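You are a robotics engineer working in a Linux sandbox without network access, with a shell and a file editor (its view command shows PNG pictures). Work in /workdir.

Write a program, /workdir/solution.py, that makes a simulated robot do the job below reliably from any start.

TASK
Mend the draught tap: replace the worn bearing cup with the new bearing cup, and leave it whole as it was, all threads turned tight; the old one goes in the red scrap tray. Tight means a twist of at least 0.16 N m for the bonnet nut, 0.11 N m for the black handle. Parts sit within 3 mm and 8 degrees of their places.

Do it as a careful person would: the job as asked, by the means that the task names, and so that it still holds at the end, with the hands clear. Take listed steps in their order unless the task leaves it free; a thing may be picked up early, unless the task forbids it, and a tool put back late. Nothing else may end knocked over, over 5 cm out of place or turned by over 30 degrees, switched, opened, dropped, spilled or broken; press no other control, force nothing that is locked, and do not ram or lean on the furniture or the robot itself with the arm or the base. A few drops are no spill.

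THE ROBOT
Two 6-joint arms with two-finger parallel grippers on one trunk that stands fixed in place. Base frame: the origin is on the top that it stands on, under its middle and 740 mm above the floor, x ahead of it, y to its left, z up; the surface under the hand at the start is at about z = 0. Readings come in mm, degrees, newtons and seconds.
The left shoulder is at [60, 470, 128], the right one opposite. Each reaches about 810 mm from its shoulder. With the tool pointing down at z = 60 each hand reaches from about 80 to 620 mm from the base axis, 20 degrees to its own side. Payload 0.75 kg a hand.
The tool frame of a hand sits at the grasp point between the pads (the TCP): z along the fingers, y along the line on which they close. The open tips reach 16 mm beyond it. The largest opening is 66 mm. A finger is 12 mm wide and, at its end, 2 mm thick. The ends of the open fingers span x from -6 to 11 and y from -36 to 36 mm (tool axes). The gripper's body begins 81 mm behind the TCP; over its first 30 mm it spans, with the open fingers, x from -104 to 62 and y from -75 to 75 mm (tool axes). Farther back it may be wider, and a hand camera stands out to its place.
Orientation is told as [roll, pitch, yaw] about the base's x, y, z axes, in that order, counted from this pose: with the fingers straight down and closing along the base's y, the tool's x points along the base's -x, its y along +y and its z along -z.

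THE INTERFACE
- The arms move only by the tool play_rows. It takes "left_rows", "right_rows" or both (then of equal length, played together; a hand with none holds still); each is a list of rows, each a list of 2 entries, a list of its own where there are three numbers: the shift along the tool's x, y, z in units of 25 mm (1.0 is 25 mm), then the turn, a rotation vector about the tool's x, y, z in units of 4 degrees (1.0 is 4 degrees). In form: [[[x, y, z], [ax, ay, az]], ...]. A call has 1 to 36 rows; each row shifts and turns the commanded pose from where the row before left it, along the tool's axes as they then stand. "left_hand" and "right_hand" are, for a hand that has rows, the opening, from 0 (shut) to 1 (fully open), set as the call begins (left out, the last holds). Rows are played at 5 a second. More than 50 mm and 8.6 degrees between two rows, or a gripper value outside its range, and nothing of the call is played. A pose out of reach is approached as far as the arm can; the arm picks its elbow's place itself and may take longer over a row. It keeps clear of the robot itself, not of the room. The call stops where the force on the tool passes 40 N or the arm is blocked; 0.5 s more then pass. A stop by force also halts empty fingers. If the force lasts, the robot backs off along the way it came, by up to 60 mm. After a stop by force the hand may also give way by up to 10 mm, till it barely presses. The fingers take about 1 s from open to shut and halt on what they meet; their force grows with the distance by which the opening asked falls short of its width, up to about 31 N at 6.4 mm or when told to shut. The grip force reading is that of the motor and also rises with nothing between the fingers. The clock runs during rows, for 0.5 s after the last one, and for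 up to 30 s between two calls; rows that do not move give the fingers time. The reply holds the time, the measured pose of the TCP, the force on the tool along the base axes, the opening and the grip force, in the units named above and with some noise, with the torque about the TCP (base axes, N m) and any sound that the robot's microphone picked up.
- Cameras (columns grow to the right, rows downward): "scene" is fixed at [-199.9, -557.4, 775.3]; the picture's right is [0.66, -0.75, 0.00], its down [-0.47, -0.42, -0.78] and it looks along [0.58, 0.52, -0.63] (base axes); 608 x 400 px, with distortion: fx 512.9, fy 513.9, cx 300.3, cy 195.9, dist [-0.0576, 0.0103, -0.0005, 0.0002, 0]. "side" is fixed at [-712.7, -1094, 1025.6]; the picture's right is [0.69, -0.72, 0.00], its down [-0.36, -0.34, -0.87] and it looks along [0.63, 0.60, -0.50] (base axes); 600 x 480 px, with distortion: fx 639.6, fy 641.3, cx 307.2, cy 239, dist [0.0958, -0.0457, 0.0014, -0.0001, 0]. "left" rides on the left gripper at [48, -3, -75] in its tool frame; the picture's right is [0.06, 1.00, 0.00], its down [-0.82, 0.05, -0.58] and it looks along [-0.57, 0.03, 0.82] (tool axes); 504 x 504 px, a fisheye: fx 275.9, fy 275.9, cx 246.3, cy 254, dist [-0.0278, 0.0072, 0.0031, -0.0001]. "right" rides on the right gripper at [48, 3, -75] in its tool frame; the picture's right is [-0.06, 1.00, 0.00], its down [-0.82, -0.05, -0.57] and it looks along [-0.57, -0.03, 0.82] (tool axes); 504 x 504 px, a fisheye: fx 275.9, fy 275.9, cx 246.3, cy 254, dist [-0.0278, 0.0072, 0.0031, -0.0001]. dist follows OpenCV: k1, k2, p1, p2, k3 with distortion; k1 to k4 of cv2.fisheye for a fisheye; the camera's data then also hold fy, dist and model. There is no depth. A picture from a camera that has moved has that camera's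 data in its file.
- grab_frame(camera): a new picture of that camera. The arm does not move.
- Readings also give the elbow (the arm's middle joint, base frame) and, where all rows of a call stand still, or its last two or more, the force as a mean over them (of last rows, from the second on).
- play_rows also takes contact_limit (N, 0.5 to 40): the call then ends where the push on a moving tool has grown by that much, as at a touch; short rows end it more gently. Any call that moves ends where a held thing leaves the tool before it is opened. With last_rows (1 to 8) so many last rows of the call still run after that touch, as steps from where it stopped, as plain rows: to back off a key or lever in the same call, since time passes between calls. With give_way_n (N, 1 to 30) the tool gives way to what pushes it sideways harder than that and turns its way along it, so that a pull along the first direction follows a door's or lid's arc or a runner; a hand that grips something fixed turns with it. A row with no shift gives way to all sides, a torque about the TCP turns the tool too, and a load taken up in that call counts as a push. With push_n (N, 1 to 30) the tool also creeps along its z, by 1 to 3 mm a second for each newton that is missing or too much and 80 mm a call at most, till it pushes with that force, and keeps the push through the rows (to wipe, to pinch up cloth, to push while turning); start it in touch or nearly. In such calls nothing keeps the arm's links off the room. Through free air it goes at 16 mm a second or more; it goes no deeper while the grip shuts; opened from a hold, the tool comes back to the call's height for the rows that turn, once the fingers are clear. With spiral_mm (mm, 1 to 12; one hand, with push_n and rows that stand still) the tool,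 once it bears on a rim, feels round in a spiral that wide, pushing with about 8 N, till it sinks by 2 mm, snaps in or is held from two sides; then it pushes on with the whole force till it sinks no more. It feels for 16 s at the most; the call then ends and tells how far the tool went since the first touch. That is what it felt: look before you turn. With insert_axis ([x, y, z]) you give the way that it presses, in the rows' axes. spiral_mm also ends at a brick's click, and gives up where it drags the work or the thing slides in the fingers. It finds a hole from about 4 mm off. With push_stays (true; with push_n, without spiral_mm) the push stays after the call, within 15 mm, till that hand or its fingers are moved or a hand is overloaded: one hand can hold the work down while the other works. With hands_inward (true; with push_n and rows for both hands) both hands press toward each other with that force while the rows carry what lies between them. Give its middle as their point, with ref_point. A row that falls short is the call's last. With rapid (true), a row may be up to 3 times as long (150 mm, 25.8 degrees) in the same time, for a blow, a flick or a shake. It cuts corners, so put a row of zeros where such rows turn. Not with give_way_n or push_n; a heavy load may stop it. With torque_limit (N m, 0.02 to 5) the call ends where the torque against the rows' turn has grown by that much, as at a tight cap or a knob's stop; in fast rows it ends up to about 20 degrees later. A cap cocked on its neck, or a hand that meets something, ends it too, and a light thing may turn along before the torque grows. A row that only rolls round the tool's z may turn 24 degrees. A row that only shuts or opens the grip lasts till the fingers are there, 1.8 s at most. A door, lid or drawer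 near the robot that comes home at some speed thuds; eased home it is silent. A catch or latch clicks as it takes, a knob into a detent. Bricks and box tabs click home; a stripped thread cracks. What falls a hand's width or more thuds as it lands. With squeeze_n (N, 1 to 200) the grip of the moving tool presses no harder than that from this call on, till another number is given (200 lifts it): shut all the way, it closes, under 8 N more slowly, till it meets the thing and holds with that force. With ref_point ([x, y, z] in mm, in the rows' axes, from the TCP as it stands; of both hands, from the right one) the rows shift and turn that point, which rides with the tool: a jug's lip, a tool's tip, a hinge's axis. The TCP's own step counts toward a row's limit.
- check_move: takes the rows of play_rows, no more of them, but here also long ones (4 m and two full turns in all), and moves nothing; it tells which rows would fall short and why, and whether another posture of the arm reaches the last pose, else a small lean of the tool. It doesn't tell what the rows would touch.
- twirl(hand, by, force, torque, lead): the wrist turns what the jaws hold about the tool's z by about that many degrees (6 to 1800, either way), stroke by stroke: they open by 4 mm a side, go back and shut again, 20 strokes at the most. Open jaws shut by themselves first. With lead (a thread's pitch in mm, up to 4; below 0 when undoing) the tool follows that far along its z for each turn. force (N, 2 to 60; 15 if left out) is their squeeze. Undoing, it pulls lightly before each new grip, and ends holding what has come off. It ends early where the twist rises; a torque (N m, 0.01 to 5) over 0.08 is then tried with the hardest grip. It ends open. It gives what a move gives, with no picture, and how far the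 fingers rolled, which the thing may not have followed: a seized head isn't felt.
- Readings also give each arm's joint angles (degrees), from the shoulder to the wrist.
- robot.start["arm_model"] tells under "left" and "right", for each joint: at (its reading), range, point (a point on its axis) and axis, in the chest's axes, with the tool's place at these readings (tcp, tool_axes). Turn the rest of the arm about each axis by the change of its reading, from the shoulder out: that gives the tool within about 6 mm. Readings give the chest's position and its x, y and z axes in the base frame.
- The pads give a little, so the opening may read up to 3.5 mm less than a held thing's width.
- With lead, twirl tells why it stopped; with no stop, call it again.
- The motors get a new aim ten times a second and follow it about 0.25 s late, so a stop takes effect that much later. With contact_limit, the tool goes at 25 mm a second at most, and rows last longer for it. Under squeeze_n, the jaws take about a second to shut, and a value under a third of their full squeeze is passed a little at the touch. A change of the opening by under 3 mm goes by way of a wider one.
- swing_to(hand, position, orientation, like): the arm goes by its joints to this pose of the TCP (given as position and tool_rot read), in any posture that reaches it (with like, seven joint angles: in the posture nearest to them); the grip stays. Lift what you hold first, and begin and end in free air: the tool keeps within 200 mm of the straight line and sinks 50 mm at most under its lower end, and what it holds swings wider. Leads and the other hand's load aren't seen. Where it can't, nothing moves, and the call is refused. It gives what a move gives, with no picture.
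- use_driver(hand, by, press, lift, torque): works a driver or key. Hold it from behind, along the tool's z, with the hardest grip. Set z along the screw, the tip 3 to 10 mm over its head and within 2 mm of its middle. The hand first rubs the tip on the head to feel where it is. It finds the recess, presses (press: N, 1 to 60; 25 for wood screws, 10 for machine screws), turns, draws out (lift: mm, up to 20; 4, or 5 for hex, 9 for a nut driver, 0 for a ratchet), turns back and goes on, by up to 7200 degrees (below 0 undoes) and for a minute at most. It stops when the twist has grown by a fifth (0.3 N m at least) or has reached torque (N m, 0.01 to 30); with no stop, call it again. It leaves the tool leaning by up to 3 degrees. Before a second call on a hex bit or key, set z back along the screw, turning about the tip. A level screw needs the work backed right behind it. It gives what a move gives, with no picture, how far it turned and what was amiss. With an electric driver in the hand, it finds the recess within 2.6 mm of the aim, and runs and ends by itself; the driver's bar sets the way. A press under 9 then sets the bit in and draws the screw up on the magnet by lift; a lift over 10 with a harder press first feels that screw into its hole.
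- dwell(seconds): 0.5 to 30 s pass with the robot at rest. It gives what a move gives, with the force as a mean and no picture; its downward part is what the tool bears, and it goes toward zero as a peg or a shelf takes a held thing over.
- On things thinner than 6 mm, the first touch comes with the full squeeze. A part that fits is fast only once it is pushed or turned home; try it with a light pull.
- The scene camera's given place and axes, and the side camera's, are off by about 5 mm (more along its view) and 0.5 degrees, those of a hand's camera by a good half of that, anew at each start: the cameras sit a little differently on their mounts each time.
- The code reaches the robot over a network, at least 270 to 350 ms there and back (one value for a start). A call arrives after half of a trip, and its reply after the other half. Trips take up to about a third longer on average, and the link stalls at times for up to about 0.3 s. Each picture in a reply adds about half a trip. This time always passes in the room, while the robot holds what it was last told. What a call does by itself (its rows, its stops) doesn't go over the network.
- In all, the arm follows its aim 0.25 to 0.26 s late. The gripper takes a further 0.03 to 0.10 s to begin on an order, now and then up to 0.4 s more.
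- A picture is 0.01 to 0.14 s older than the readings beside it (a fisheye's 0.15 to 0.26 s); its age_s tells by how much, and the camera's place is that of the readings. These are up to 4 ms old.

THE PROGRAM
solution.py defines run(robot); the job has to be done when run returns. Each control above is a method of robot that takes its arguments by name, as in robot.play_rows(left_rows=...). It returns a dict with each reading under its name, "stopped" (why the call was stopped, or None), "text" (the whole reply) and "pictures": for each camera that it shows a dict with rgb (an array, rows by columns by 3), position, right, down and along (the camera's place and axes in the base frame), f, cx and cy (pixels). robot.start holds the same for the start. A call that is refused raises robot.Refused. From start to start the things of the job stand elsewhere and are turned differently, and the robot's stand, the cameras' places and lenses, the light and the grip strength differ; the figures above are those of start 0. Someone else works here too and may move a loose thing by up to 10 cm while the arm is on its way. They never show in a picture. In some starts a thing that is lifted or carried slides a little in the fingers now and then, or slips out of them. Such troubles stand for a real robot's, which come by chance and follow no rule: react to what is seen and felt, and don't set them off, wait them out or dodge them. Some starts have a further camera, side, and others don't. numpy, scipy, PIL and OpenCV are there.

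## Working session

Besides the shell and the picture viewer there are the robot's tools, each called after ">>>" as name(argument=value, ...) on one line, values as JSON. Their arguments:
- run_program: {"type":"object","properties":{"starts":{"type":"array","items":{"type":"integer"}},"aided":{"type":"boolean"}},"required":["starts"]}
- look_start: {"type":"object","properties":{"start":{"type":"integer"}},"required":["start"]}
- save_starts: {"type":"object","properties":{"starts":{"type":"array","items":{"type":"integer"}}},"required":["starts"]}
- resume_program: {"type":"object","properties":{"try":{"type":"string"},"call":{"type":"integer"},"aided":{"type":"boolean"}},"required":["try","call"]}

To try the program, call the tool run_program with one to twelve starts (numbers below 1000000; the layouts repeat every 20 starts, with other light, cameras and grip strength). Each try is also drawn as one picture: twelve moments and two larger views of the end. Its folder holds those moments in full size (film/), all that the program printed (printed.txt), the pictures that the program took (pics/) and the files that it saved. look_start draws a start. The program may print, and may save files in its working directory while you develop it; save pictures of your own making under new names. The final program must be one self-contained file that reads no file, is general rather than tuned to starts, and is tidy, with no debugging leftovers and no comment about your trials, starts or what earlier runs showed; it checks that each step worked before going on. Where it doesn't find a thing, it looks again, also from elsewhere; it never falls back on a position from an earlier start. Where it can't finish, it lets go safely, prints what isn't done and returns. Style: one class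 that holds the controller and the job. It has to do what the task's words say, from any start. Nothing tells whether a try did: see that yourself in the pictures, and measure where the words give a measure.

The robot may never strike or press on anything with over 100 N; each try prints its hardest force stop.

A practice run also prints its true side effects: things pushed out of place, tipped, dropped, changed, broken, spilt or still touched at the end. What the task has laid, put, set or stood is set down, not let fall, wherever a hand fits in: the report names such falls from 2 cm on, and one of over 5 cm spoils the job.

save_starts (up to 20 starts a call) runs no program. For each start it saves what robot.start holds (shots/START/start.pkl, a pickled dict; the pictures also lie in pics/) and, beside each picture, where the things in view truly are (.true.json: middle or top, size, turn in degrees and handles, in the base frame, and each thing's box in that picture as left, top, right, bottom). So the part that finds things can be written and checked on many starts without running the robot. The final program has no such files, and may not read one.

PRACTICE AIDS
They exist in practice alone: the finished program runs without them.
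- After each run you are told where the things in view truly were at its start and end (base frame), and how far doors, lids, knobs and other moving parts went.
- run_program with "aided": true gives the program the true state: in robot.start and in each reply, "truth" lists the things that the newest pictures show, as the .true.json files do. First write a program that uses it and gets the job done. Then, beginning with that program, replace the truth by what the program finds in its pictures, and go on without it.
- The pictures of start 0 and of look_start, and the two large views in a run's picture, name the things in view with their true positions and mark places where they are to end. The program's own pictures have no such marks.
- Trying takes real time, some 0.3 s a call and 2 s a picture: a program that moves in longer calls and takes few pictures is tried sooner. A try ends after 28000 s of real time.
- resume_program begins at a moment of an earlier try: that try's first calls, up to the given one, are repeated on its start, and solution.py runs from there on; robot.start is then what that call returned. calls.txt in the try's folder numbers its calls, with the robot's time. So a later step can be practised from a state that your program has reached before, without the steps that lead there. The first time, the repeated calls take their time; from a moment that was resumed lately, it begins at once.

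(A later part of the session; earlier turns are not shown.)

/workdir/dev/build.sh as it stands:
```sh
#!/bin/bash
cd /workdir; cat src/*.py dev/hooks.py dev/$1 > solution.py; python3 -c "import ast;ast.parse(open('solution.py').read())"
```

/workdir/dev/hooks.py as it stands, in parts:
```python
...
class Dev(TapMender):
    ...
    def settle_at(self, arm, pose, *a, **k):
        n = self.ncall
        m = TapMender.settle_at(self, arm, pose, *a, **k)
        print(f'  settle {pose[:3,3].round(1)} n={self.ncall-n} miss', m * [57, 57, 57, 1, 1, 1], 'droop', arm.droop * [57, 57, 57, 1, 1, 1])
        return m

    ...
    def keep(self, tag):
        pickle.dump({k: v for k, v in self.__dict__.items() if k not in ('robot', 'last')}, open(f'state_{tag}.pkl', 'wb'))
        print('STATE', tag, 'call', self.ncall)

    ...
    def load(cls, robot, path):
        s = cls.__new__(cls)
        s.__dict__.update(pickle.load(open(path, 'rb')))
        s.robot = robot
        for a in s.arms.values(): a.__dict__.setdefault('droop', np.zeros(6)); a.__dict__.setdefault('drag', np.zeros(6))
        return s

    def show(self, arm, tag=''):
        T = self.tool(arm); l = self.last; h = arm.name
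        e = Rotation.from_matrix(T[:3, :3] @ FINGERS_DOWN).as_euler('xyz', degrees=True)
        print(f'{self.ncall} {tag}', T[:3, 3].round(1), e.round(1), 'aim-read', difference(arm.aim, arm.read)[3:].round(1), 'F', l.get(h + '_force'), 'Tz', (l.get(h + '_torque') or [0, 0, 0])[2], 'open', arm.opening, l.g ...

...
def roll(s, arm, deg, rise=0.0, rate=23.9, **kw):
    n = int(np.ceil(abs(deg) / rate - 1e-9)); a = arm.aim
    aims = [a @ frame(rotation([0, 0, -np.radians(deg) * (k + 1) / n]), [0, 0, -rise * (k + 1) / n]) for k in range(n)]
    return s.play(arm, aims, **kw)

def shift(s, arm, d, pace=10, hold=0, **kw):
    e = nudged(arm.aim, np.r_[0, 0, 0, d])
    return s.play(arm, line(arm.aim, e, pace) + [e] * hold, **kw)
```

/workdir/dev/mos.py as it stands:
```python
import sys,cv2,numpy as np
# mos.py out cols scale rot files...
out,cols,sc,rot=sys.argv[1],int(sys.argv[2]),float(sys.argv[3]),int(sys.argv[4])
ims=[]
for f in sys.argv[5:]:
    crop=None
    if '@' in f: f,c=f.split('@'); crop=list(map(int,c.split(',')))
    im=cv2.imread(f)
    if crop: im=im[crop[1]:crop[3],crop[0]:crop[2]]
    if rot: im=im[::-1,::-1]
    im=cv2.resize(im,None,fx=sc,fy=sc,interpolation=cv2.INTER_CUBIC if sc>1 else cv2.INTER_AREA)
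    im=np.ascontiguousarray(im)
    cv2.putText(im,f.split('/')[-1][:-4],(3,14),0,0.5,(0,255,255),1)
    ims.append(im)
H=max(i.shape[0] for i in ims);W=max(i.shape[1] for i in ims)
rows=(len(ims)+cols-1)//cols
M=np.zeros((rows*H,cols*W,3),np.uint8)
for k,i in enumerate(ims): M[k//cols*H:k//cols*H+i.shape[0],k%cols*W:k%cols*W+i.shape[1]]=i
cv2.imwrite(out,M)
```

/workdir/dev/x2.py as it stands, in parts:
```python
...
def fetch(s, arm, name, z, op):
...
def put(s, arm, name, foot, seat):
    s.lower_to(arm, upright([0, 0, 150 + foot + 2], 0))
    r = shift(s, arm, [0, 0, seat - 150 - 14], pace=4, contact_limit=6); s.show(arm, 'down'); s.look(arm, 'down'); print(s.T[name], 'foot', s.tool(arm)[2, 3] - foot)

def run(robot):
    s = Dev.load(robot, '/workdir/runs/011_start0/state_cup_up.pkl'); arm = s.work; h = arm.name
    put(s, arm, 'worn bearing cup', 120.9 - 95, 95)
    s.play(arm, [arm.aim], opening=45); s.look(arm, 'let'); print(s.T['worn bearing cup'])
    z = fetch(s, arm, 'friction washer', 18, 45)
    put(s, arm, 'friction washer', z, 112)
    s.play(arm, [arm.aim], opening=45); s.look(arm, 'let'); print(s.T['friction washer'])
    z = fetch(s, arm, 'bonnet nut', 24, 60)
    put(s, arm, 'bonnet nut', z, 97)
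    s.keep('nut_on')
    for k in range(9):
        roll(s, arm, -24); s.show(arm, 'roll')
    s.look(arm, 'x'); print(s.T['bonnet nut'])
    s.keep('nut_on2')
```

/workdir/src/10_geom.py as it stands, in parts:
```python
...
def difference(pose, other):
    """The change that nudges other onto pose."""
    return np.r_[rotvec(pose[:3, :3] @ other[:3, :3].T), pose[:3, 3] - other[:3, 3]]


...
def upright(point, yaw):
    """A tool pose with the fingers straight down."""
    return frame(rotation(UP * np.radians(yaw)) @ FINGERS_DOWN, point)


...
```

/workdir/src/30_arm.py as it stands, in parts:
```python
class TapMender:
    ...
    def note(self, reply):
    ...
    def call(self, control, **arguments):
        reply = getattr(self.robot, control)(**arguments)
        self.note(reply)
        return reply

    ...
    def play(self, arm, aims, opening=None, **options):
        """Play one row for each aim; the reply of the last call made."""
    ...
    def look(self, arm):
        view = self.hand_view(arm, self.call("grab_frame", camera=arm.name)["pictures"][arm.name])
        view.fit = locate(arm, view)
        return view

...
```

>>> resume_program(try="runs/011_start0", call=199, aided=true)

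```text
start 0: the program ran to its end; ended at 513 s after 61 calls; force stops 0; side effects: none; picture: runs/012_start0/film.png
truly, at the start (base frame, mm): new bearing cup middle [401.0, -24.0, 9.0], turned 54.0 degrees; brass collar middle [345.0, 70.0, 130.0], turned -90.0 degrees; bonnet nut middle [345.0, 70.0, 109.0], turned -90.0 degrees; black handle middle [345.0, 70.0, 174.0], turned -90.0 degrees; tap scrap top [208.0, -101.0, 4.0], turned 129.0 degrees; red scrap tray middle [208.0, -101.0, 14.0], turned 129.0 degrees; peg board middle [345.0, 320.0, 16.0], turned -90.0 degrees; leaflet middle [595.0, -271.0, 133.0], turned -100.0 degrees
truly, at the end (base frame, mm): ball lever middle [345.0, 70.0, 111.0], turned -90.0 degrees; new bearing cup middle [401.0, -24.0, 9.0], turned 54.0 degrees; friction washer middle [345.0, 71.0, 115.0], turned -88.0 degrees; brass collar middle [154.0, 169.0, 6.0], turned -90.0 degrees; bonnet nut middle [256.0, 145.0, 16.0], turned 50.0 degrees; black handle middle [158.0, 240.0, 38.0], turned 8.0 degrees; worn bearing cup middle [345.0, 70.0, 103.0], turned -92.0 degrees; tap scrap top [208.0, -101.0, 4.0], turned 129.0 degrees; red scrap tray middle [208.0, -101.0, 14.0], turned 129.0 degrees; peg board middle [345.0, 320.0, 16.0], turned -90.0 degrees; leaflet middle [595.0, -271.0, 133.0], turned -100.0 degrees
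.01  0.13 -1.03  0.35]
  lower [-112.   75.   24.] miss [ 0.35 -0.2  -0.02  1.49  1.03 -0.09] drag [ 0.65  0.48 -0.06 -2.09  2.89 -6.13]
240 shut [-113.5   74.    23.7] [-0.5  0.1 -0.3] aim-read [-0.5  2.9 -5.6] F [-0.9, -0.7, 3.2] Tz -0.01 open 0.0 24.0 q6 67
{'name': 'bonnet nut', 'centre': [256.0, 145.0, 16.0], 'size': [34.0, 34.0, 31.0], 'yaw': 50.0, 'tilt': 0, 'foot_top_z': [0.0, 31.0]} [-22.73   2.37 200.02]
  settle [  0.    0.  196.1] n=3 miss [ 0.15 -0.15  0.01 -0.07 -0.03 -0.2 ] droop [-0.31 -0.35 -0.06 -0.08 -0.23  1.96]
  lower [  0.    0.  176.1] miss [-0.25 -0.08 -0.09 -0.39 -0.26 -3.1 ] drag [ 0.3   0.27 -0.09 -1.83 -0.07 -1.57]
  [249 t=500.5] play_rows {'contact_limit': 6} | left joints allow a turn about the tool's z of: [230.0, -110.0] stopped in row 6 (left hand): the force on the tool changed by as much as was asked; the commanded pose now lies on the row's line, as far along as the tool got
249 down [  0.6   0.7 165.5] [-0.  -0.2  0.1] aim-read [0. 0. 0.] F [-2.5, 4.2, 0.4] Tz -0.01 open 0.0 23.9 q6 59
{'name': 'bonnet nut', 'centre': [256.0, 145.0, 16.0], 'size': [34.0, 34.0, 31.0], 'yaw': 50.0, 'tilt': 0, 'foot_top_z': [0.0, 31.0]} foot 141.38890911929255
STATE nut_on call 250
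251 roll [ -0.    0.8 167. ] [  0.   -0.1 -23.2] aim-read [ 0.6 -0.1 -1.5] F [-2.7, 5.0, -1.5] Tz 0.07 open 0.0 24.5 q6 36
252 roll [  0.1   1.1 167.1] [  0.1   0.  -47.4] aim-read [ 0.5 -0.4 -1.6] F [-4.0, 4.5, -1.6] Tz 0.06 open 0.0 23.6 q6 12
253 roll [  0.2   1.3 167.2] [  0.1   0.1 -71.4] aim-read [ 0.4 -0.6 -1.7] F [-3.7, 4.5, -0.6] Tz 0.07 open 0.0 24.3 q6 -12
254 roll [  0.4   0.5 167.3] [  0.    0.1 -95.4] aim-read [ 0.2  0.2 -1.8] F [-3.9, 3.3, -1.7] Tz 0.01 open 0.0 24.0 q6 -36
255 roll [  0.5   0.7 167.4] [  -0.1    0.2 -119.3] aim-read [ 0.1  0.  -1.9] F [-4.8, 4.5, -1.3] Tz 0.05 open 0.0 23.8 q6 -60
256 roll [  0.8   0.7 167. ] [  -0.1    0.2 -143.1] aim-read [-0.2  0.  -1.5] F [-3.3, 4.2, -1.9] Tz 0.06 open 0.0 24.1 q6 -84
257 roll [  1.7  -0.6 167. ] [   0.2    0.3 -167.2] aim-read [-1.1  1.3 -1.6] F [1.6, -2.0, 1.3] Tz 0.09 open 0.0 24.0 q6 -108
258 roll [  0.7  -0.  167. ] [ -0.1   0.1 168.7] aim-read [-0.1  0.7 -1.5] F [0.0, 2.4, -0.7] Tz 0.05 open 0.0 23.4 q6 -132
259 roll [  1.5  -0.9 166.7] [  0.    0.4 144.8] aim-read [-0.9  1.6 -1.3] F [2.1, -2.7, 2.1] Tz 0.02 open 0.0 23.8 q6 -156
{'name': 'bonnet nut', 'centre': [256.0, 145.0, 16.0], 'size': [34.0, 34.0, 31.0], 'yaw': 50.0, 'tilt': 0, 'foot_top_z': [0.0, 31.0]}
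STATE nut_on2 call 260
```

```bash
cd /workdir && cd $(ls -d runs/* | tail -1); grep -v '^  \[' printed.txt | cut -c1-200 | head -32; ls v*.png
```

```text
  settle [  0.    0.  197.9] n=3 miss [ 0.33  0.17 -0.09 -0.42 -0.    0.27] droop [-0.25 -0.25  0.18 -0.44 -0.94  3.8 ]
  lower [  0.    0.  177.9] miss [-0.06  0.04 -0.19 -0.44 -0.43  2.17] drag [ 0.16  0.19 -0.05 -2.06  0.45 -2.67]
206 down [  1.7   0.2 127.3] [-0.7 -0.7  0.2] aim-read [0. 0. 0.] F [-1.2, 1.6, -2.9] Tz 0.01 open 16.8 30.9 q6 59
{'name': 'worn bearing cup', 'centre': [345.0, 70.0, 107.0], 'size': [18.0, 18.0, 17.0], 'yaw': -91.0, 'tilt': 2, 'foot_top_z': [98.0, 116.0]} foot 101.40418980953218
{'name': 'worn bearing cup', 'centre': [345.0, 70.0, 103.0], 'size': [18.0, 18.0, 17.0], 'yaw': -91.0, 'tilt': 1, 'foot_top_z': [95.0, 112.0]}
  settle [-106.  108.   38.] n=2 miss [ 0.18 -0.05 -0.12  0.07  0.31  0.13] droop [ 0.05 -0.1  -0.06  1.39  0.37 -2.64]
  lower [-106.  108.   18.] miss [ 0.26  0.26 -0.21 -0.11 -0.55 -0.96] drag [ 0.46  0.39 -0.17 -4.09  2.31 -4.85]
218 shut [-106.   108.8   18.4] [-0.3 -0.3  0.1] aim-read [-2.7  1.9 -8. ] F [1.1, -1.2, 1.7] Tz 0.05 open 20.7 31.1 q6 64
{'name': 'friction washer', 'centre': [323.0, 70.0, 182.0], 'size': [22.0, 22.0, 7.0], 'yaw': -88.0, 'tilt': 0, 'foot_top_z': [179.0, 186.0]} [-23.56   0.87 196.26]
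  settle [  0.    0.  190.9] n=4 miss [ 0.05 -0.04  0.21  0.48  0.98 -0.33] droop [-0.43 -0.48  0.1   0.21  0.89  0.64]
  lower [  0.    0.  170.9] miss [-0.14 -0.26  0.21  1.36  0.15 -0.03] drag [ 0.23  0.22 -0.05 -1.74  0.89 -0.51]
228 down [ -1.3   0.9 130.8] [-0.3 -0.3  0.1] aim-read [0. 0. 0.] F [-1.1, 0.7, -0.8] Tz -0.01 open 20.7 30.7 q6 60
{'name': 'friction washer', 'centre': [344.0, 71.0, 116.0], 'size': [22.0, 22.0, 7.0], 'yaw': -88.0, 'tilt': 0, 'foot_top_z': [112.0, 119.0]} foot 111.87653958634839
{'name': 'friction washer', 'centre': [345.0, 71.0, 116.0], 'size': [22.0, 22.0, 7.0], 'yaw': -88.0, 'tilt': 1, 'foot_top_z': [112.0, 119.0]}
  settle [-112.   75.   44.] n=2 miss [-0.08  0.07 -0.03  0.46 -0.01  0.71] droop [-0.35 -0.01 -0.01  0.13 -1.03  0.35]
  lower [-112.   75.   24.] miss [ 0.35 -0.2  -0.02  1.49  1.03 -0.09] drag [ 0.65  0.48 -0.06 -2.09  2.89 -6.13]
240 shut [-113.5   74.    23.7] [-0.5  0.1 -0.3] aim-read [-0.5  2.9 -5.6] F [-0.9, -0.7, 3.2] Tz -0.01 open 0.0 24.0 q6 67
{'name': 'bonnet nut', 'centre': [256.0, 145.0, 16.0], 'size': [34.0, 34.0, 31.0], 'yaw': 50.0, 'tilt': 0, 'foot_top_z': [0.0, 31.0]} [-22.73   2.37 200.02]
  settle [  0.    0.  196.1] n=3 miss [ 0.15 -0.15  0.01 -0.07 -0.03 -0.2 ] droop [-0.31 -0.35 -0.06 -0.08 -0.23  1.96]
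  lower [  0.    0.  176.1] miss [-0.25 -0.08 -0.09 -0.39 -0.26 -3.1 ] drag [ 0.3   0.27 -0.09 -1.83 -0.07 -1.57]
249 down [  0.6   0.7 165.5] [-0.  -0.2  0.1] aim-read [0. 0. 0.] F [-2.5, 4.2, 0.4] Tz -0.01 open 0.0 23.9 q6 59
{'name': 'bonnet nut', 'centre': [256.0, 145.0, 16.0], 'size': [34.0, 34.0, 31.0], 'yaw': 50.0, 'tilt': 0, 'foot_top_z': [0.0, 31.0]} foot 141.38890911929255
STATE nut_on call 250
251 roll [ -0.    0.8 167. ] [  0.   -0.1 -23.2] aim-read [ 0.6 -0.1 -1.5] F [-2.7, 5.0, -1.5] Tz 0.07 open 0.0 24.5 q6 36
252 roll [  0.1   1.1 167.1] [  0.1   0.  -47.4] aim-read [ 0.5 -0.4 -1.6] F [-4.0, 4.5, -1.6] Tz 0.06 open 0.0 23.6 q6 12
253 roll [  0.2   1.3 167.2] [  0.1   0.1 -71.4] aim-read [ 0.4 -0.6 -1.7] F [-3.7, 4.5, -0.6] Tz 0.07 open 0.0 24.3 q6 -12
254 roll [  0.4   0.5 167.3] [  0.    0.1 -95.4] aim-read [ 0.2  0.2 -1.8] F [-3.9, 3.3, -1.7] Tz 0.01 open 0.0 24.0 q6 -36
255 roll [  0.5   0.7 167.4] [  -0.1    0.2 -119.3] aim-read [ 0.1  0.  -1.9] F [-4.8, 4.5, -1.3] Tz 0.05 open 0.0 23.8 q6 -60
256 roll [  0.8   0.7 167. ] [  -0.1    0.2 -143.1] aim-read [-0.2  0.  -1.5] F [-3.3, 4.2, -1.9] Tz 0.06 open 0.0 24.1 q6 -84
257 roll [  1.7  -0.6 167. ] [   0.2    0.3 -167.2] aim-read [-1.1  1.3 -1.6] F [1.6, -2.0, 1.3] Tz 0.09 open 0.0 24.0 q6 -108
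258 roll [  0.7  -0.  167. ] [ -0.1   0.1 168.7] aim-read [-0.1  0.7 -1.5] F [0.0, 2.4, -0.7] Tz 0.05 open 0.0 23.4 q6 -132
259 roll [  1.5  -0.9 166.7] [  0.    0.4 144.8] aim-read [-0.9  1.6 -1.3] F [2.1, -2.7, 2.1] Tz 0.02 open 0.0 23.8 q6 -156
v207_down.png
v209_let.png
v211_above.png
v217_around.png
v220_held.png
v229_down.png
v231_let.png
v233_above.png
v239_around.png
v242_held.png
v250_down.png
v260_x.png
```

```bash
cd /workdir/runs/012_start0; python3 ../../dev/mos.py ../../dev/a.png 3 1 1 v211_above.png v220_held.png v231_let.png v233_above.png v239_around.png v242_held.png; python3 - <<'EOF'
import pickle,glob
for f in sorted(glob.glob('v*.pkl')):
    d=pickle.load(open(f,'rb')); print(f,d['tool'][:3,3].round(1),[(t['centre'],t['tilt'],t['yaw']) for t in d['truth'] if t['name']=='bonnet nut'])
EOF
sed -n 225,245p calls.txt
```

```text
v207_down.pkl [  1.4   0.5 127.4] [([196.0, 98.0, 16.0], 0, 41.0)]
v209_let.pkl [  0.2   1.6 127.6] [([196.0, 98.0, 16.0], 0, 41.0)]
v211_above.pkl [-104.5  106.4   84.9] [([196.0, 98.0, 16.0], 0, 41.0)]
v217_around.pkl [-106.1  108.8   18.2] [([196.0, 98.0, 16.0], 0, 41.0)]
v220_held.pkl [-23.    0.5 197.1] [([196.0, 98.0, 16.0], 0, 41.0)]
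v229_down.pkl [ -1.5   1.3 130.9] [([196.0, 98.0, 16.0], 0, 41.0)]
v231_let.pkl [ -1.2   1.5 130.8] [([196.0, 98.0, 16.0], 0, 41.0)]
v233_above.pkl [-148.    27.4   91.2] [([233.0, 145.0, 16.0], 0, 41.0)]
v239_around.pkl [-113.1   74.5   24. ] [([241.0, 156.0, 16.0], 0, 41.0)]
v242_held.pkl [-22.5   1.7 200.3] [([256.0, 145.0, 16.0], 0, 50.0)]
v250_down.pkl [  0.3   0.9 165.3] [([256.0, 145.0, 16.0], 0, 50.0)]
v260_x.pkl [  1.1  -0.9 166.1] [([256.0, 145.0, 16.0], 0, 50.0)]
225 452.4 s play_rows
226 453.5 s play_rows
227 454.5 s play_rows
228 458.2 s play_rows
229 458.5 s grab_frame
230 460.3 s play_rows
231 460.6 s grab_frame
232 463.5 s play_rows
233 463.9 s grab_frame
234 468.9 s play_rows
235 472.9 s play_rows
236 474.2 s play_rows
237 475.4 s play_rows
238 476.7 s play_rows
239 477.1 s grab_frame
240 479.3 s play_rows
241 481.7 s play_rows
242 482.0 s grab_frame
243 486.6 s play_rows
244 490.7 s play_rows
245 494.7 s play_rows
```

View /workdir/dev/a.png

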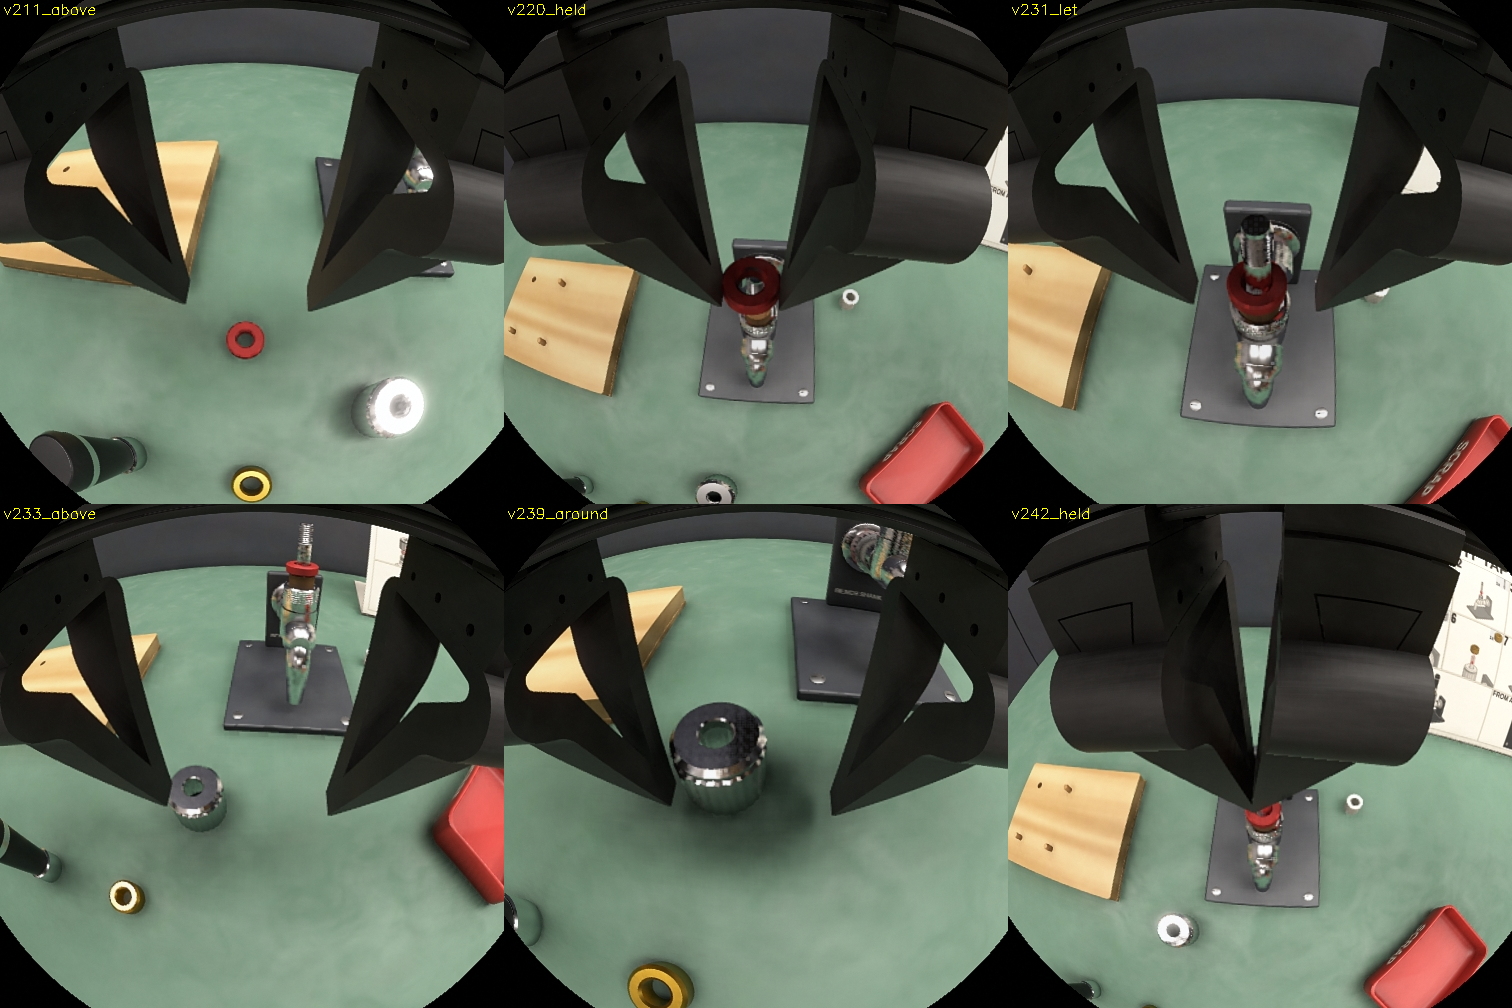

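```bash
cd /workdir && python3 - <<'EOF'
s=open('dev/x2.py').read()
s=s[:s.index('def run')]+'''
def run(robot):
    s = Dev.load(robot, '/workdir/runs/012_start0/state_nut_on2.pkl'); arm = s.work; h = arm.name
    shift(s, arm, [0, 0, 25]); roll(s, arm, 215)
    z = fetch(s, arm, 'bonnet nut', 24, 60)
    put(s, arm, 'bonnet nut', z, 97)
    s.keep('nut_on')
    shift(s, arm, [0, 0, -3])
    for k in range(3):
        roll(s, arm, -72, rise=-0.3); s.show(arm, 'roll')
    s.look(arm, 'x'); print(s.T['bonnet nut'])
    for st in range(5):
        s.play(arm, [arm.aim], opening=45)
        roll(s, arm, 165 - np.degrees(arm.joints[5]))
        s.play(arm, [arm.aim], opening=0); s.show(arm, 'shut')
        s.keep(f'st{st}')
        r = roll(s, arm, -330, rise=-1.4, rate=10, torque_limit=0.15); s.show(arm, 'roll')
        s.look(arm, 'x'); print(s.T['bonnet nut'])
        if r['stopped']: break
    s.keep('stop')
'''
open('dev/x2.py','w').write(s)
EOF
dev/build.sh x2.py
```

```text
(no output)
```

>>> resume_program(try="runs/012_start0", call=260, aided=true)

```text
start 0: the program ran to its end; ended at 609 s after 41 calls; force stops 0; side effects: tap bonnet is still touched; picture: runs/013_start0/film.png
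truly, at the start (base frame, mm): new bearing cup middle [401.0, -24.0, 9.0], turned 54.0 degrees; brass collar middle [345.0, 70.0, 130.0], turned -90.0 degrees; bonnet nut middle [345.0, 70.0, 109.0], turned -90.0 degrees; black handle middle [345.0, 70.0, 174.0], turned -90.0 degrees; tap scrap top [208.0, -101.0, 4.0], turned 129.0 degrees; red scrap tray middle [208.0, -101.0, 14.0], turned 129.0 degrees; peg board middle [345.0, 320.0, 16.0], turned -90.0 degrees; leaflet middle [595.0, -271.0, 133.0], turned -100.0 degrees
truly, at the end (base frame, mm): ball lever middle [345.0, 70.0, 111.0], turned -90.0 degrees; new bearing cup middle [401.0, -24.0, 9.0], turned 54.0 degrees; friction washer middle [345.0, 71.0, 115.0], turned -88.0 degrees; brass collar middle [154.0, 169.0, 6.0], turned -90.0 degrees; bonnet nut middle [345.0, 70.0, 109.0], turned 52.0 degrees; black handle middle [158.0, 240.0, 38.0], turned 8.0 degrees; worn bearing cup middle [345.0, 70.0, 103.0], turned -91.0 degrees; tap scrap top [208.0, -101.0, 4.0], turned 129.0 degrees; red scrap tray middle [208.0, -101.0, 14.0], turned 129.0 degrees; peg board middle [345.0, 320.0, 16.0], turned -90.0 degrees; leaflet middle [595.0, -271.0, 133.0], turned -100.0 degrees
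280 down [ -0.1   0.2 122.5] [-0.4 -0.5  0.1] aim-read [0. 0. 0.] F [1.0, -0.1, -1.4] Tz -0.07 open 33.1 31.0 q6 60
{'name': 'bonnet nut', 'centre': [345.0, 70.0, 113.0], 'size': [34.0, 34.0, 31.0], 'yaw': 65.0, 'tilt': 0, 'foot_top_z': [98.0, 129.0]} foot 97.71493231834629
STATE nut_on call 281
283 roll [  0.1   0.3 122.4] [  0.3  -0.5 -71.2] aim-read [-0.2 -0.1 -3.2] F [-0.3, 3.2, -4.2] Tz 0.1 open 33.1 30.4 q6 -12
284 roll [  0.4   0.1 122.2] [   0.5    0.1 -143. ] aim-read [-0.5  0.1 -3.3] F [2.5, -2.3, 0.0] Tz 0.12 open 33.1 30.3 q6 -84
285 roll [  0.4  -0.1 122. ] [  0.1   0.5 144.7] aim-read [-0.5  0.3 -3.4] F [3.2, -1.0, 0.3] Tz 0.03 open 33.1 30.5 q6 -156
{'name': 'bonnet nut', 'centre': [345.0, 70.0, 113.0], 'size': [34.0, 34.0, 31.0], 'yaw': -150.0, 'tilt': 0, 'foot_top_z': [97.0, 128.0]}
289 shut [  0.4  -0.1 121.6] [ -0.3   0.5 105. ] aim-read [-0.5  0.3 -3. ] F [-0.4, 0.0, 0.0] Tz 0.05 open 33.3 31.1 q6 164
STATE st0 call 289
  [290 t=577.9] play_rows {'torque_limit': 0.15} | left joints allow a turn about the tool's z of: [10.0, -340.0]
290 roll [  0.3   0.  120.3] [ -0.    0.5 135.9] aim-read [-0.3  0.1 -3.1] F [1.8, -1.2, 0.0] Tz 0.11 open 33.3 30.7 q6 -165
{'name': 'bonnet nut', 'centre': [345.0, 70.0, 111.0], 'size': [34.0, 34.0, 31.0], 'yaw': -119.0, 'tilt': 0, 'foot_top_z': [96.0, 127.0]}
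294 shut [  0.4   0.1 120.8] [ -0.3   0.3 104.9] aim-read [-0.3 -0.  -3.6] F [0.9, -0.4, -0.6] Tz -0.06 open 32.8 31.0 q6 164
STATE st1 call 294
  [295 t=595.1] play_rows {'torque_limit': 0.15} | left joints allow a turn about the tool's z of: [10.0, -340.0]
295 roll [  0.3   0.  119.8] [ -0.    0.4 136.1] aim-read [-0.2  0.  -4. ] F [2.5, -1.4, 0.3] Tz 0.08 open 32.8 31.1 q6 -164
{'name': 'bonnet nut', 'centre': [345.0, 70.0, 110.0], 'size': [34.0, 34.0, 31.0], 'yaw': -88.0, 'tilt': 0, 'foot_top_z': [94.0, 125.0]}
299 shut [  0.2   0.5 120.3] [ -0.4   0.2 105. ] aim-read [-0.1 -0.4 -4.5] F [0.7, 0.1, 0.6] Tz -0.08 open 33.2 31.1 q6 165
STATE st2 call 299
  [300 t=608.8] play_rows {'torque_limit': 0.15} | left joints allow a turn about the tool's z of: [120.0, -220.0] stopped in row 23 (left hand): the torque grew by the amount asked; the commanded pose is now the measured one
300 roll [  0.2  -0.3 119.5] [   0.4   -0.3 -108.5] aim-read [0. 0. 0.] F [-0.5, -0.5, 0.9] Tz -0.27 open 33.4 31.1 q6 -49
{'name': 'bonnet nut', 'centre': [345.0, 70.0, 109.0], 'size': [34.0, 34.0, 31.0], 'yaw': 52.0, 'tilt': 0, 'foot_top_z': [93.0, 124.0]}
STATE stop call 301
```

```bash
cd /workdir && cd $(ls -d runs/* | tail -1); cat printed.txt | cut -c1-260 | head -32
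```

```text
  settle [-88.  73.  44.] n=3 miss [-0.18 -0.26  0.28 -0.33 -0.44  0.19] droop [-0.17 -0.3   0.25  2.32 -0.45 -0.58]
  lower [-88.  73.  24.] miss [ 0.4   0.08 -0.2  -0.6   0.71 -0.8 ] drag [ 0.59  0.35 -0.06 -3.2   1.9  -4.7 ]
272 shut [-87.5  72.1  24.1] [-0.4 -0.2  0.3] aim-read [-1.4  2.3 -5.4] F [1.1, -2.7, 5.3] Tz 0.03 open 33.1 31.0 q6 64
{'name': 'bonnet nut', 'centre': [320.0, 70.0, 191.0], 'size': [34.0, 34.0, 31.0], 'yaw': 64.0, 'tilt': 1, 'foot_top_z': [175.0, 206.0]} [-25.54   1.06 198.96]
  settle [  0.    0.  196.8] n=2 miss [-0.03 -0.17 -0.09  0.28 -0.38 -0.59] droop [-0.62 -0.72  0.11  2.09  0.78  3.54]
  lower [  0.    0.  176.8] miss [-0.15  0.02 -0.09 -0.13 -0.1  -1.89] drag [ 0.19  0.15 -0.12 -2.28 -1.05  1.55]
  [280 t=556.6] play_rows {'contact_limit': 6} | left joints allow a turn about the tool's z of: [230.0, -110.0] stopped in row 17 (left hand): the force on the tool changed by as much as was asked; the commanded pose now lies on the row's line, as far along a
280 down [ -0.1   0.2 122.5] [-0.4 -0.5  0.1] aim-read [0. 0. 0.] F [1.0, -0.1, -1.4] Tz -0.07 open 33.1 31.0 q6 60
{'name': 'bonnet nut', 'centre': [345.0, 70.0, 113.0], 'size': [34.0, 34.0, 31.0], 'yaw': 65.0, 'tilt': 0, 'foot_top_z': [98.0, 129.0]} foot 97.71493231834629
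STATE nut_on call 281
283 roll [  0.1   0.3 122.4] [  0.3  -0.5 -71.2] aim-read [-0.2 -0.1 -3.2] F [-0.3, 3.2, -4.2] Tz 0.1 open 33.1 30.4 q6 -12
284 roll [  0.4   0.1 122.2] [   0.5    0.1 -143. ] aim-read [-0.5  0.1 -3.3] F [2.5, -2.3, 0.0] Tz 0.12 open 33.1 30.3 q6 -84
285 roll [  0.4  -0.1 122. ] [  0.1   0.5 144.7] aim-read [-0.5  0.3 -3.4] F [3.2, -1.0, 0.3] Tz 0.03 open 33.1 30.5 q6 -156
{'name': 'bonnet nut', 'centre': [345.0, 70.0, 113.0], 'size': [34.0, 34.0, 31.0], 'yaw': -150.0, 'tilt': 0, 'foot_top_z': [97.0, 128.0]}
289 shut [  0.4  -0.1 121.6] [ -0.3   0.5 105. ] aim-read [-0.5  0.3 -3. ] F [-0.4, 0.0, 0.0] Tz 0.05 open 33.3 31.1 q6 164
STATE st0 call 289
  [290 t=577.9] play_rows {'torque_limit': 0.15} | left joints allow a turn about the tool's z of: [10.0, -340.0]
290 roll [  0.3   0.  120.3] [ -0.    0.5 135.9] aim-read [-0.3  0.1 -3.1] F [1.8, -1.2, 0.0] Tz 0.11 open 33.3 30.7 q6 -165
{'name': 'bonnet nut', 'centre': [345.0, 70.0, 111.0], 'size': [34.0, 34.0, 31.0], 'yaw': -119.0, 'tilt': 0, 'foot_top_z': [96.0, 127.0]}
294 shut [  0.4   0.1 120.8] [ -0.3   0.3 104.9] aim-read [-0.3 -0.  -3.6] F [0.9, -0.4, -0.6] Tz -0.06 open 32.8 31.0 q6 164
STATE st1 call 294
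  [295 t=595.1] play_rows {'torque_limit': 0.15} | left joints allow a turn about the tool's z of: [10.0, -340.0]
295 roll [  0.3   0.  119.8] [ -0.    0.4 136.1] aim-read [-0.2  0.  -4. ] F [2.5, -1.4, 0.3] Tz 0.08 open 32.8 31.1 q6 -164
{'name': 'bonnet nut', 'centre': [345.0, 70.0, 110.0], 'size': [34.0, 34.0, 31.0], 'yaw': -88.0, 'tilt': 0, 'foot_top_z': [94.0, 125.0]}
299 shut [  0.2   0.5 120.3] [ -0.4   0.2 105. ] aim-read [-0.1 -0.4 -4.5] F [0.7, 0.1, 0.6] Tz -0.08 open 33.2 31.1 q6 165
STATE st2 call 299
  [300 t=608.8] play_rows {'torque_limit': 0.15} | left joints allow a turn about the tool's z of: [120.0, -220.0] stopped in row 23 (left hand): the torque grew by the amount asked; the commanded pose is now the measured one
300 roll [  0.2  -0.3 119.5] [   0.4   -0.3 -108.5] aim-read [0. 0. 0.] F [-0.5, -0.5, 0.9] Tz -0.27 open 33.4 31.1 q6 -49
{'name': 'bonnet nut', 'centre': [345.0, 70.0, 109.0], 'size': [34.0, 34.0, 31.0], 'yaw': 52.0, 'tilt': 0, 'foot_top_z': [93.0, 124.0]}
STATE stop call 301
```

```bash
cd /workdir && python3 - <<'EOF'
s=open('dev/x2.py').read()
s=s[:s.index('def run')]+'''
def yaw(P): return np.degrees(np.arctan2(-P[1, 0], -P[0, 0]))
def probe(s, arm, name, step, n, look=2):
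    for k in range(n):
        roll(s, arm, step)
        r = s.play(arm, [arm.aim] * 2)
        o = ''
        if k % look == look - 1: s.call('grab_frame', camera=arm.name); o = s.T[name]['yaw']
        print(f'aim {yaw(arm.aim):.1f} read {yaw(arm.read):.1f} Tz', r[arm.name + '_torque'][2], 'op', arm.opening, o, [l for l in r['text'].split('\\n') if 'sound' in l or 'heard' in l])

def run(robot):
    s = Dev.load(robot, '/workdir/runs/013_start0/state_st2.pkl'); arm = s.work; h = arm.name
    roll(s, arm, -180, rise=-0.7)
    probe(s, arm, 'bonnet nut', -5, 18)
    probe(s, arm, 'bonnet nut', 3, 12)
'''
open('dev/x2.py','w').write(s)
EOF
dev/build.sh x2.py
```

```text
(no output)
```

>>> resume_program(try="runs/013_start0", call=299, aided=true)

```text
start 0: the program ran to its end; ended at 674 s after 76 calls; force stops 0; side effects: none; picture: runs/014_start0/film.png
truly, at the start (base frame, mm): new bearing cup middle [401.0, -24.0, 9.0], turned 54.0 degrees; brass collar middle [345.0, 70.0, 130.0], turned -90.0 degrees; bonnet nut middle [345.0, 70.0, 109.0], turned -90.0 degrees; black handle middle [345.0, 70.0, 174.0], turned -90.0 degrees; tap scrap top [208.0, -101.0, 4.0], turned 129.0 degrees; red scrap tray middle [208.0, -101.0, 14.0], turned 129.0 degrees; peg board middle [345.0, 320.0, 16.0], turned -90.0 degrees; leaflet middle [595.0, -271.0, 133.0], turned -100.0 degrees
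truly, at the end (base frame, mm): ball lever middle [345.0, 70.0, 111.0], turned -90.0 degrees; new bearing cup middle [401.0, -24.0, 9.0], turned 54.0 degrees; friction washer middle [345.0, 70.0, 115.0], turned -87.0 degrees; brass collar middle [154.0, 169.0, 6.0], turned -90.0 degrees; bonnet nut middle [345.0, 70.0, 113.0], turned -144.0 degrees; black handle middle [158.0, 240.0, 38.0], turned 8.0 degrees; worn bearing cup middle [345.0, 70.0, 103.0], turned -90.0 degrees; tap scrap top [208.0, -101.0, 4.0], turned 129.0 degrees; red scrap tray middle [208.0, -101.0, 14.0], turned 129.0 degrees; peg board middle [345.0, 320.0, 16.0], turned -90.0 degrees; leaflet middle [595.0, -271.0, 133.0], turned -100.0 degrees
aim -75.6 read -75.5 Tz 0.08 op 0.2  []
aim -80.6 read -80.2 Tz 0.05 op 0.2 -144.0 []
aim -85.6 read -85.4 Tz 0.06 op 0.2  []
aim -90.6 read -90.4 Tz 0.03 op 0.2 -144.0 []
aim -95.6 read -95.5 Tz 0.08 op 0.2  []
aim -100.6 read -100.2 Tz 0.08 op 0.2 -144.0 []
aim -105.6 read -105.4 Tz 0.05 op 0.2  []
aim -110.6 read -110.4 Tz 0.09 op 0.2 -144.0 []
aim -115.6 read -115.6 Tz 0.07 op 0.2  []
aim -120.6 read -120.5 Tz 0.1 op 0.2 -144.0 []
aim -125.6 read -125.5 Tz 0.06 op 0.2  []
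aim -130.5 read -130.3 Tz 0.1 op 0.2 -144.0 []
aim -135.5 read -135.5 Tz 0.04 op 0.2  []
aim -140.5 read -140.4 Tz 0.06 op 0.2 -144.0 []
aim -145.5 read -145.1 Tz 0.07 op 0.2  []
aim -150.5 read -150.3 Tz 0.06 op 0.2 -144.0 []
aim -155.5 read -155.5 Tz 0.08 op 0.2  []
aim -160.5 read -160.2 Tz 0.07 op 0.2 -144.0 []
aim -157.5 read -158.1 Tz -0.05 op 0.2  []
aim -154.5 read -155.2 Tz -0.06 op 0.2 -144.0 []
aim -151.5 read -152.4 Tz -0.1 op 0.2  []
aim -148.5 read -148.9 Tz -0.05 op 0.2 -144.0 []
aim -145.5 read -146.0 Tz -0.1 op 0.2  []
aim -142.5 read -143.3 Tz -0.05 op 0.2 -144.0 []
aim -139.5 read -140.3 Tz -0.06 op 0.2  []
aim -136.5 read -137.0 Tz -0.04 op 0.2 -144.0 []
aim -133.5 read -134.3 Tz -0.06 op 0.2  []
aim -130.5 read -131.3 Tz -0.06 op 0.2 -144.0 []
aim -127.6 read -128.5 Tz -0.07 op 0.2  []
aim -124.6 read -125.5 Tz -0.06 op 0.2 -144.0 []
```

```bash
cd /workdir/runs/014_start0; ls film; ls pics | tail -4; python3 ../../dev/mos.py ../../dev/a.png 3 0.8 0 film/09* film/10* film/11* $(ls pics/*left.png | tail -1); sed -n 278,302p calls.txt | paste - <(sed -n 278,302p ../013_start0/calls.txt)
```

```text
00_512s.png
01_539s.png
02_539s.png
03_575s.png
04_575s.png
05_606s.png
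06_606s.png
07_638s.png
08_638s.png
09_672s.png
10_672s.png
11_674s.png
432_left.json
432_left.png
438_left.json
438_left.png
278 551.0 s play_rows	278 551.2 s play_rows
279 552.0 s play_rows	279 552.2 s play_rows
280 553.4 s play_rows	280 556.6 s play_rows
281 553.7 s grab_frame	281 556.9 s grab_frame
282 555.1 s play_rows	282 558.3 s play_rows
283 556.7 s play_rows	283 559.9 s play_rows
284 558.3 s play_rows	284 561.5 s play_rows
285 560.0 s play_rows	285 563.2 s play_rows
286 560.3 s grab_frame	286 563.5 s grab_frame
287 561.9 s play_rows	287 565.1 s play_rows
288 565.6 s play_rows	288 568.8 s play_rows
289 567.2 s play_rows	289 570.5 s play_rows
290 574.6 s play_rows	290 577.9 s play_rows
291 574.8 s grab_frame	291 578.2 s grab_frame
292 576.7 s play_rows	292 579.8 s play_rows
293 580.4 s play_rows	293 583.4 s play_rows
294 581.8 s play_rows	294 584.9 s play_rows
295 589.2 s play_rows	295 595.1 s play_rows
296 589.6 s grab_frame	296 595.4 s grab_frame
297 591.5 s play_rows	297 597.0 s play_rows
298 595.1 s play_rows	298 600.6 s play_rows
299 596.7 s play_rows	299 601.8 s play_rows
300 599.2 s play_rows	300 608.8 s play_rows
301 600.4 s play_rows	301 609.1 s grab_frame
302 601.6 s play_rows	
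```

View /workdir/dev/a.png

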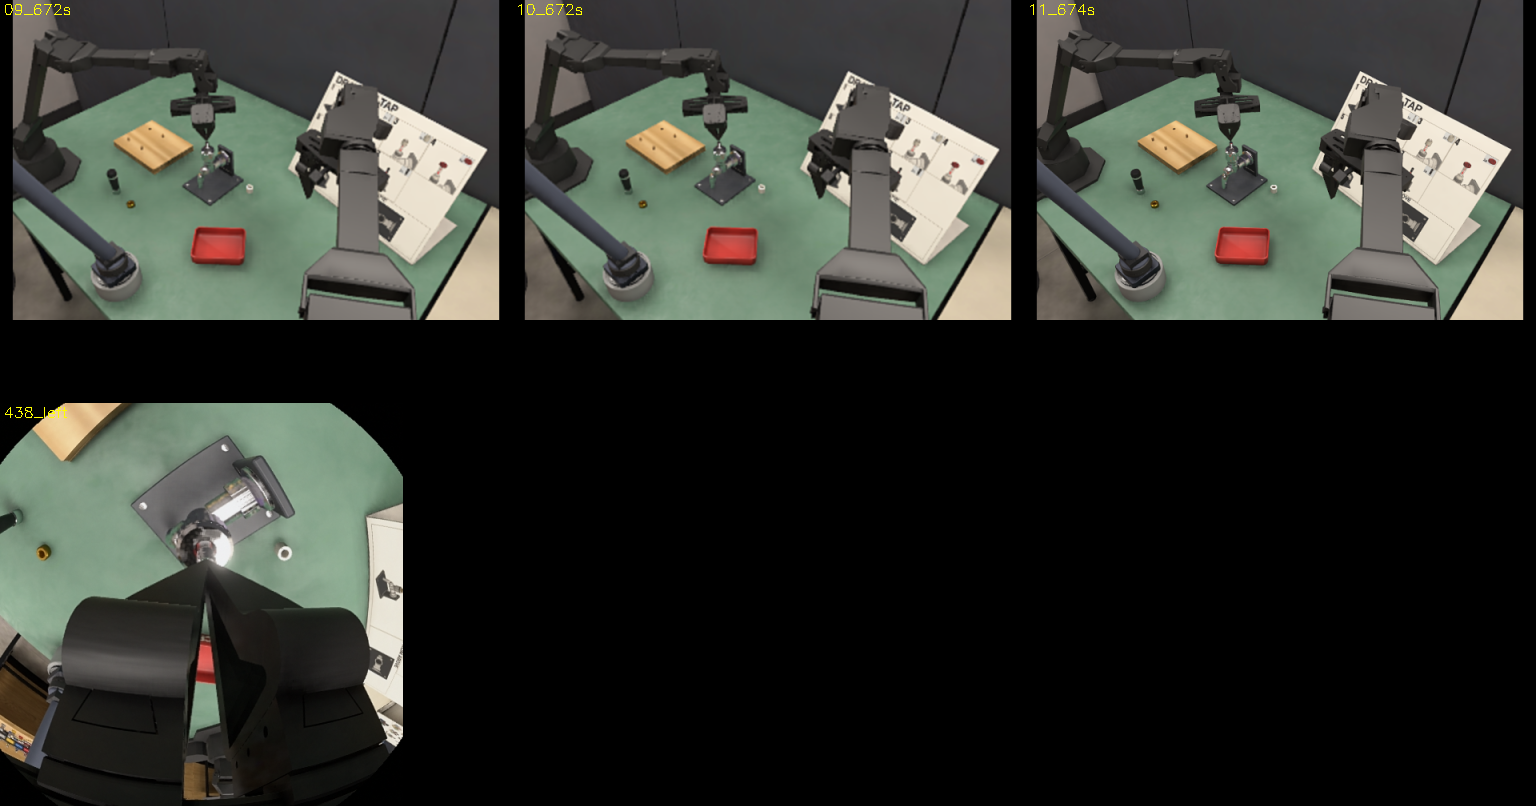

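```bash
cd /workdir && python3 - <<'EOF'
s=open('dev/hooks.py').read()
s=s.replace("        return s\n","""        before = {h: a.read for h, a in s.arms.items()}
        s.note(robot.start)
        for h, a in s.arms.items():
            d = difference(a.read, before[h])
            if np.abs(d[3:]).max() > 2: print('DIVERGED', h, d[3:]); a.aim = a.read
        return s
""")
open('dev/hooks.py','w').write(s)
s=open('dev/x2.py').read()
s=s[:s.index('def run')]+'''
def run(robot):
    s = Dev.load(robot, '/workdir/runs/013_start0/state_st2.pkl'); arm = s.work; h = arm.name
    s.play(arm, [arm.aim], opening=50)
    s.settle_at(arm, upright([0, 0, 120], 105))
    for st in range(5):
        s.play(arm, [arm.aim], opening=0); s.call('grab_frame', camera=h); print(s.T['bonnet nut'])
        left = 216 + 660 + 180 - 215 - 330 * st
        roll(s, arm, -min(330, left), rise=-1.4); s.show(arm, 'roll')
        if left < 330: break
        s.play(arm, [arm.aim], opening=45)
        roll(s, arm, 165 - np.degrees(arm.joints[5]))
    s.keep('near')
    probe(s, arm, 'bonnet nut', -5, 18)
    probe(s, arm, 'bonnet nut', 3, 12)
'''
open('dev/x2.py','w').write(s)
EOF
dev/build.sh x2.py
```

```text
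(no output)
```

>>> resume_program(try="runs/013_start0", call=299, aided=true)

```text
start 0: the program ran to its end; ended at 707 s after 91 calls; force stops 0; side effects: tap bonnet is still touched; picture: runs/015_start0/film.png
truly, at the start (base frame, mm): new bearing cup middle [401.0, -24.0, 9.0], turned 54.0 degrees; brass collar middle [345.0, 70.0, 130.0], turned -90.0 degrees; bonnet nut middle [345.0, 70.0, 109.0], turned -90.0 degrees; black handle middle [345.0, 70.0, 174.0], turned -90.0 degrees; tap scrap top [208.0, -101.0, 4.0], turned 129.0 degrees; red scrap tray middle [208.0, -101.0, 14.0], turned 129.0 degrees; peg board middle [345.0, 320.0, 16.0], turned -90.0 degrees; leaflet middle [595.0, -271.0, 133.0], turned -100.0 degrees
truly, at the end (base frame, mm): ball lever middle [345.0, 70.0, 111.0], turned -90.0 degrees; new bearing cup middle [401.0, -24.0, 9.0], turned 54.0 degrees; friction washer middle [345.0, 70.0, 115.0], turned -87.0 degrees; brass collar middle [154.0, 169.0, 6.0], turned -90.0 degrees; bonnet nut middle [345.0, 70.0, 110.0], turned 43.0 degrees; black handle middle [158.0, 240.0, 38.0], turned 8.0 degrees; tap scrap top [208.0, -101.0, 4.0], turned 129.0 degrees; red scrap tray middle [208.0, -101.0, 14.0], turned 129.0 degrees; peg board middle [345.0, 320.0, 16.0], turned -90.0 degrees; leaflet middle [595.0, -271.0, 133.0], turned -100.0 degrees
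DIVERGED left [-1.7 -1.9 50.5]
  settle [  0.   0. 120.] n=2 miss [ 0.24  0.37 -0.01 -0.47 -0.04 -0.58] droop [-0.03  0.12 -0.19  0.24 -0.19 -1.83]
{'name': 'bonnet nut', 'centre': [345.0, 70.0, 113.0], 'size': [34.0, 34.0, 31.0], 'yaw': -144.0, 'tilt': 0, 'foot_top_z': [98.0, 129.0]}
305 roll [  0.7  -0.3 119.2] [  0.2   0.5 135.7] aim-read [-0.   0.  -1.9] F [0.7, 0.4, 0.1] Tz 0.11 open 32.9 31.3 q6 -165
{'name': 'bonnet nut', 'centre': [345.0, 70.0, 112.0], 'size': [34.0, 34.0, 31.0], 'yaw': -113.0, 'tilt': 0, 'foot_top_z': [97.0, 128.0]}
310 roll [ -0.1   0.7 118.2] [  0.    0.  136.2] aim-read [ 0.9 -0.9 -2.2] F [1.8, -0.9, 2.6] Tz 0.06 open 33.1 31.1 q6 -164
{'name': 'bonnet nut', 'centre': [345.0, 70.0, 111.0], 'size': [34.0, 34.0, 31.0], 'yaw': -83.0, 'tilt': 0, 'foot_top_z': [95.0, 126.0]}
315 roll [  0.5  -0.1 116.9] [  0.1  -0.3 -74.9] aim-read [ 0.2 -0.3 -2.4] F [-1.6, 2.6, -0.6] Tz 0.07 open 33.7 31.5 q6 -16
STATE near call 315
aim -76.8 read -76.1 Tz 0.04 op 33.7  []
aim -81.8 read -81.3 Tz 0.08 op 33.7 87.0 []
aim -86.8 read -86.2 Tz 0.09 op 33.7  []
aim -91.8 read -91.2 Tz 0.08 op 33.7 77.0 []
aim -96.8 read -96.0 Tz 0.11 op 33.7  []
aim -101.8 read -101.1 Tz 0.09 op 33.7 67.0 []
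aim -106.8 read -106.1 Tz 0.08 op 33.7  []
aim -111.8 read -111.1 Tz 0.1 op 33.7 57.0 []
aim -116.8 read -116.2 Tz 0.08 op 33.7  []
aim -121.8 read -121.2 Tz 0.01 op 33.7 47.0 []
aim -126.8 read -126.1 Tz 0.07 op 33.7  []
aim -131.8 read -131.1 Tz 0.1 op 33.7 37.0 []
aim -136.8 read -136.3 Tz 0.06 op 33.7  []
aim -141.8 read -141.3 Tz 0.08 op 33.7 27.0 []
aim -146.8 read -145.9 Tz 0.15 op 33.7  []
aim -151.8 read -151.0 Tz 0.11 op 33.7 17.0 []
aim -156.8 read -156.2 Tz 0.05 op 33.7  []
aim -161.7 read -161.1 Tz 0.06 op 33.7 7.0 []
aim -158.8 read -159.1 Tz -0.11 op 33.7  []
aim -155.8 read -156.0 Tz -0.09 op 33.7 12.0 []
aim -152.8 read -153.2 Tz -0.09 op 33.7  []
aim -149.8 read -149.9 Tz -0.1 op 33.7 19.0 []
aim -146.8 read -147.1 Tz -0.11 op 33.7  []
aim -143.8 read -143.9 Tz -0.11 op 33.7 25.0 []
aim -140.8 read -141.3 Tz -0.12 op 33.7  []
aim -137.8 read -138.1 Tz -0.14 op 33.7 31.0 []
aim -134.8 read -135.2 Tz -0.08 op 33.7  []
aim -131.8 read -131.8 Tz -0.1 op 33.7 37.0 []
aim -128.8 read -129.2 Tz -0.07 op 33.7  []
aim -125.8 read -125.9 Tz -0.12 op 33.7 43.0 []
```

```bash
cd /workdir && sed -i 's/left = 216 + 660 + 180 - 215 - 330 \* st/left = 216 + 660 + 185 - 330 * st/; s/probe(s, arm, .bonnet nut., -5, 18)/probe(s, arm, "bonnet nut", -4, 22)/; s/probe(s, arm, .bonnet nut., 3, 12)/probe(s, arm, "bonnet nut", 3, 16)/' dev/x2.py && dev/build.sh x2.py
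```

```text
(no output)
```

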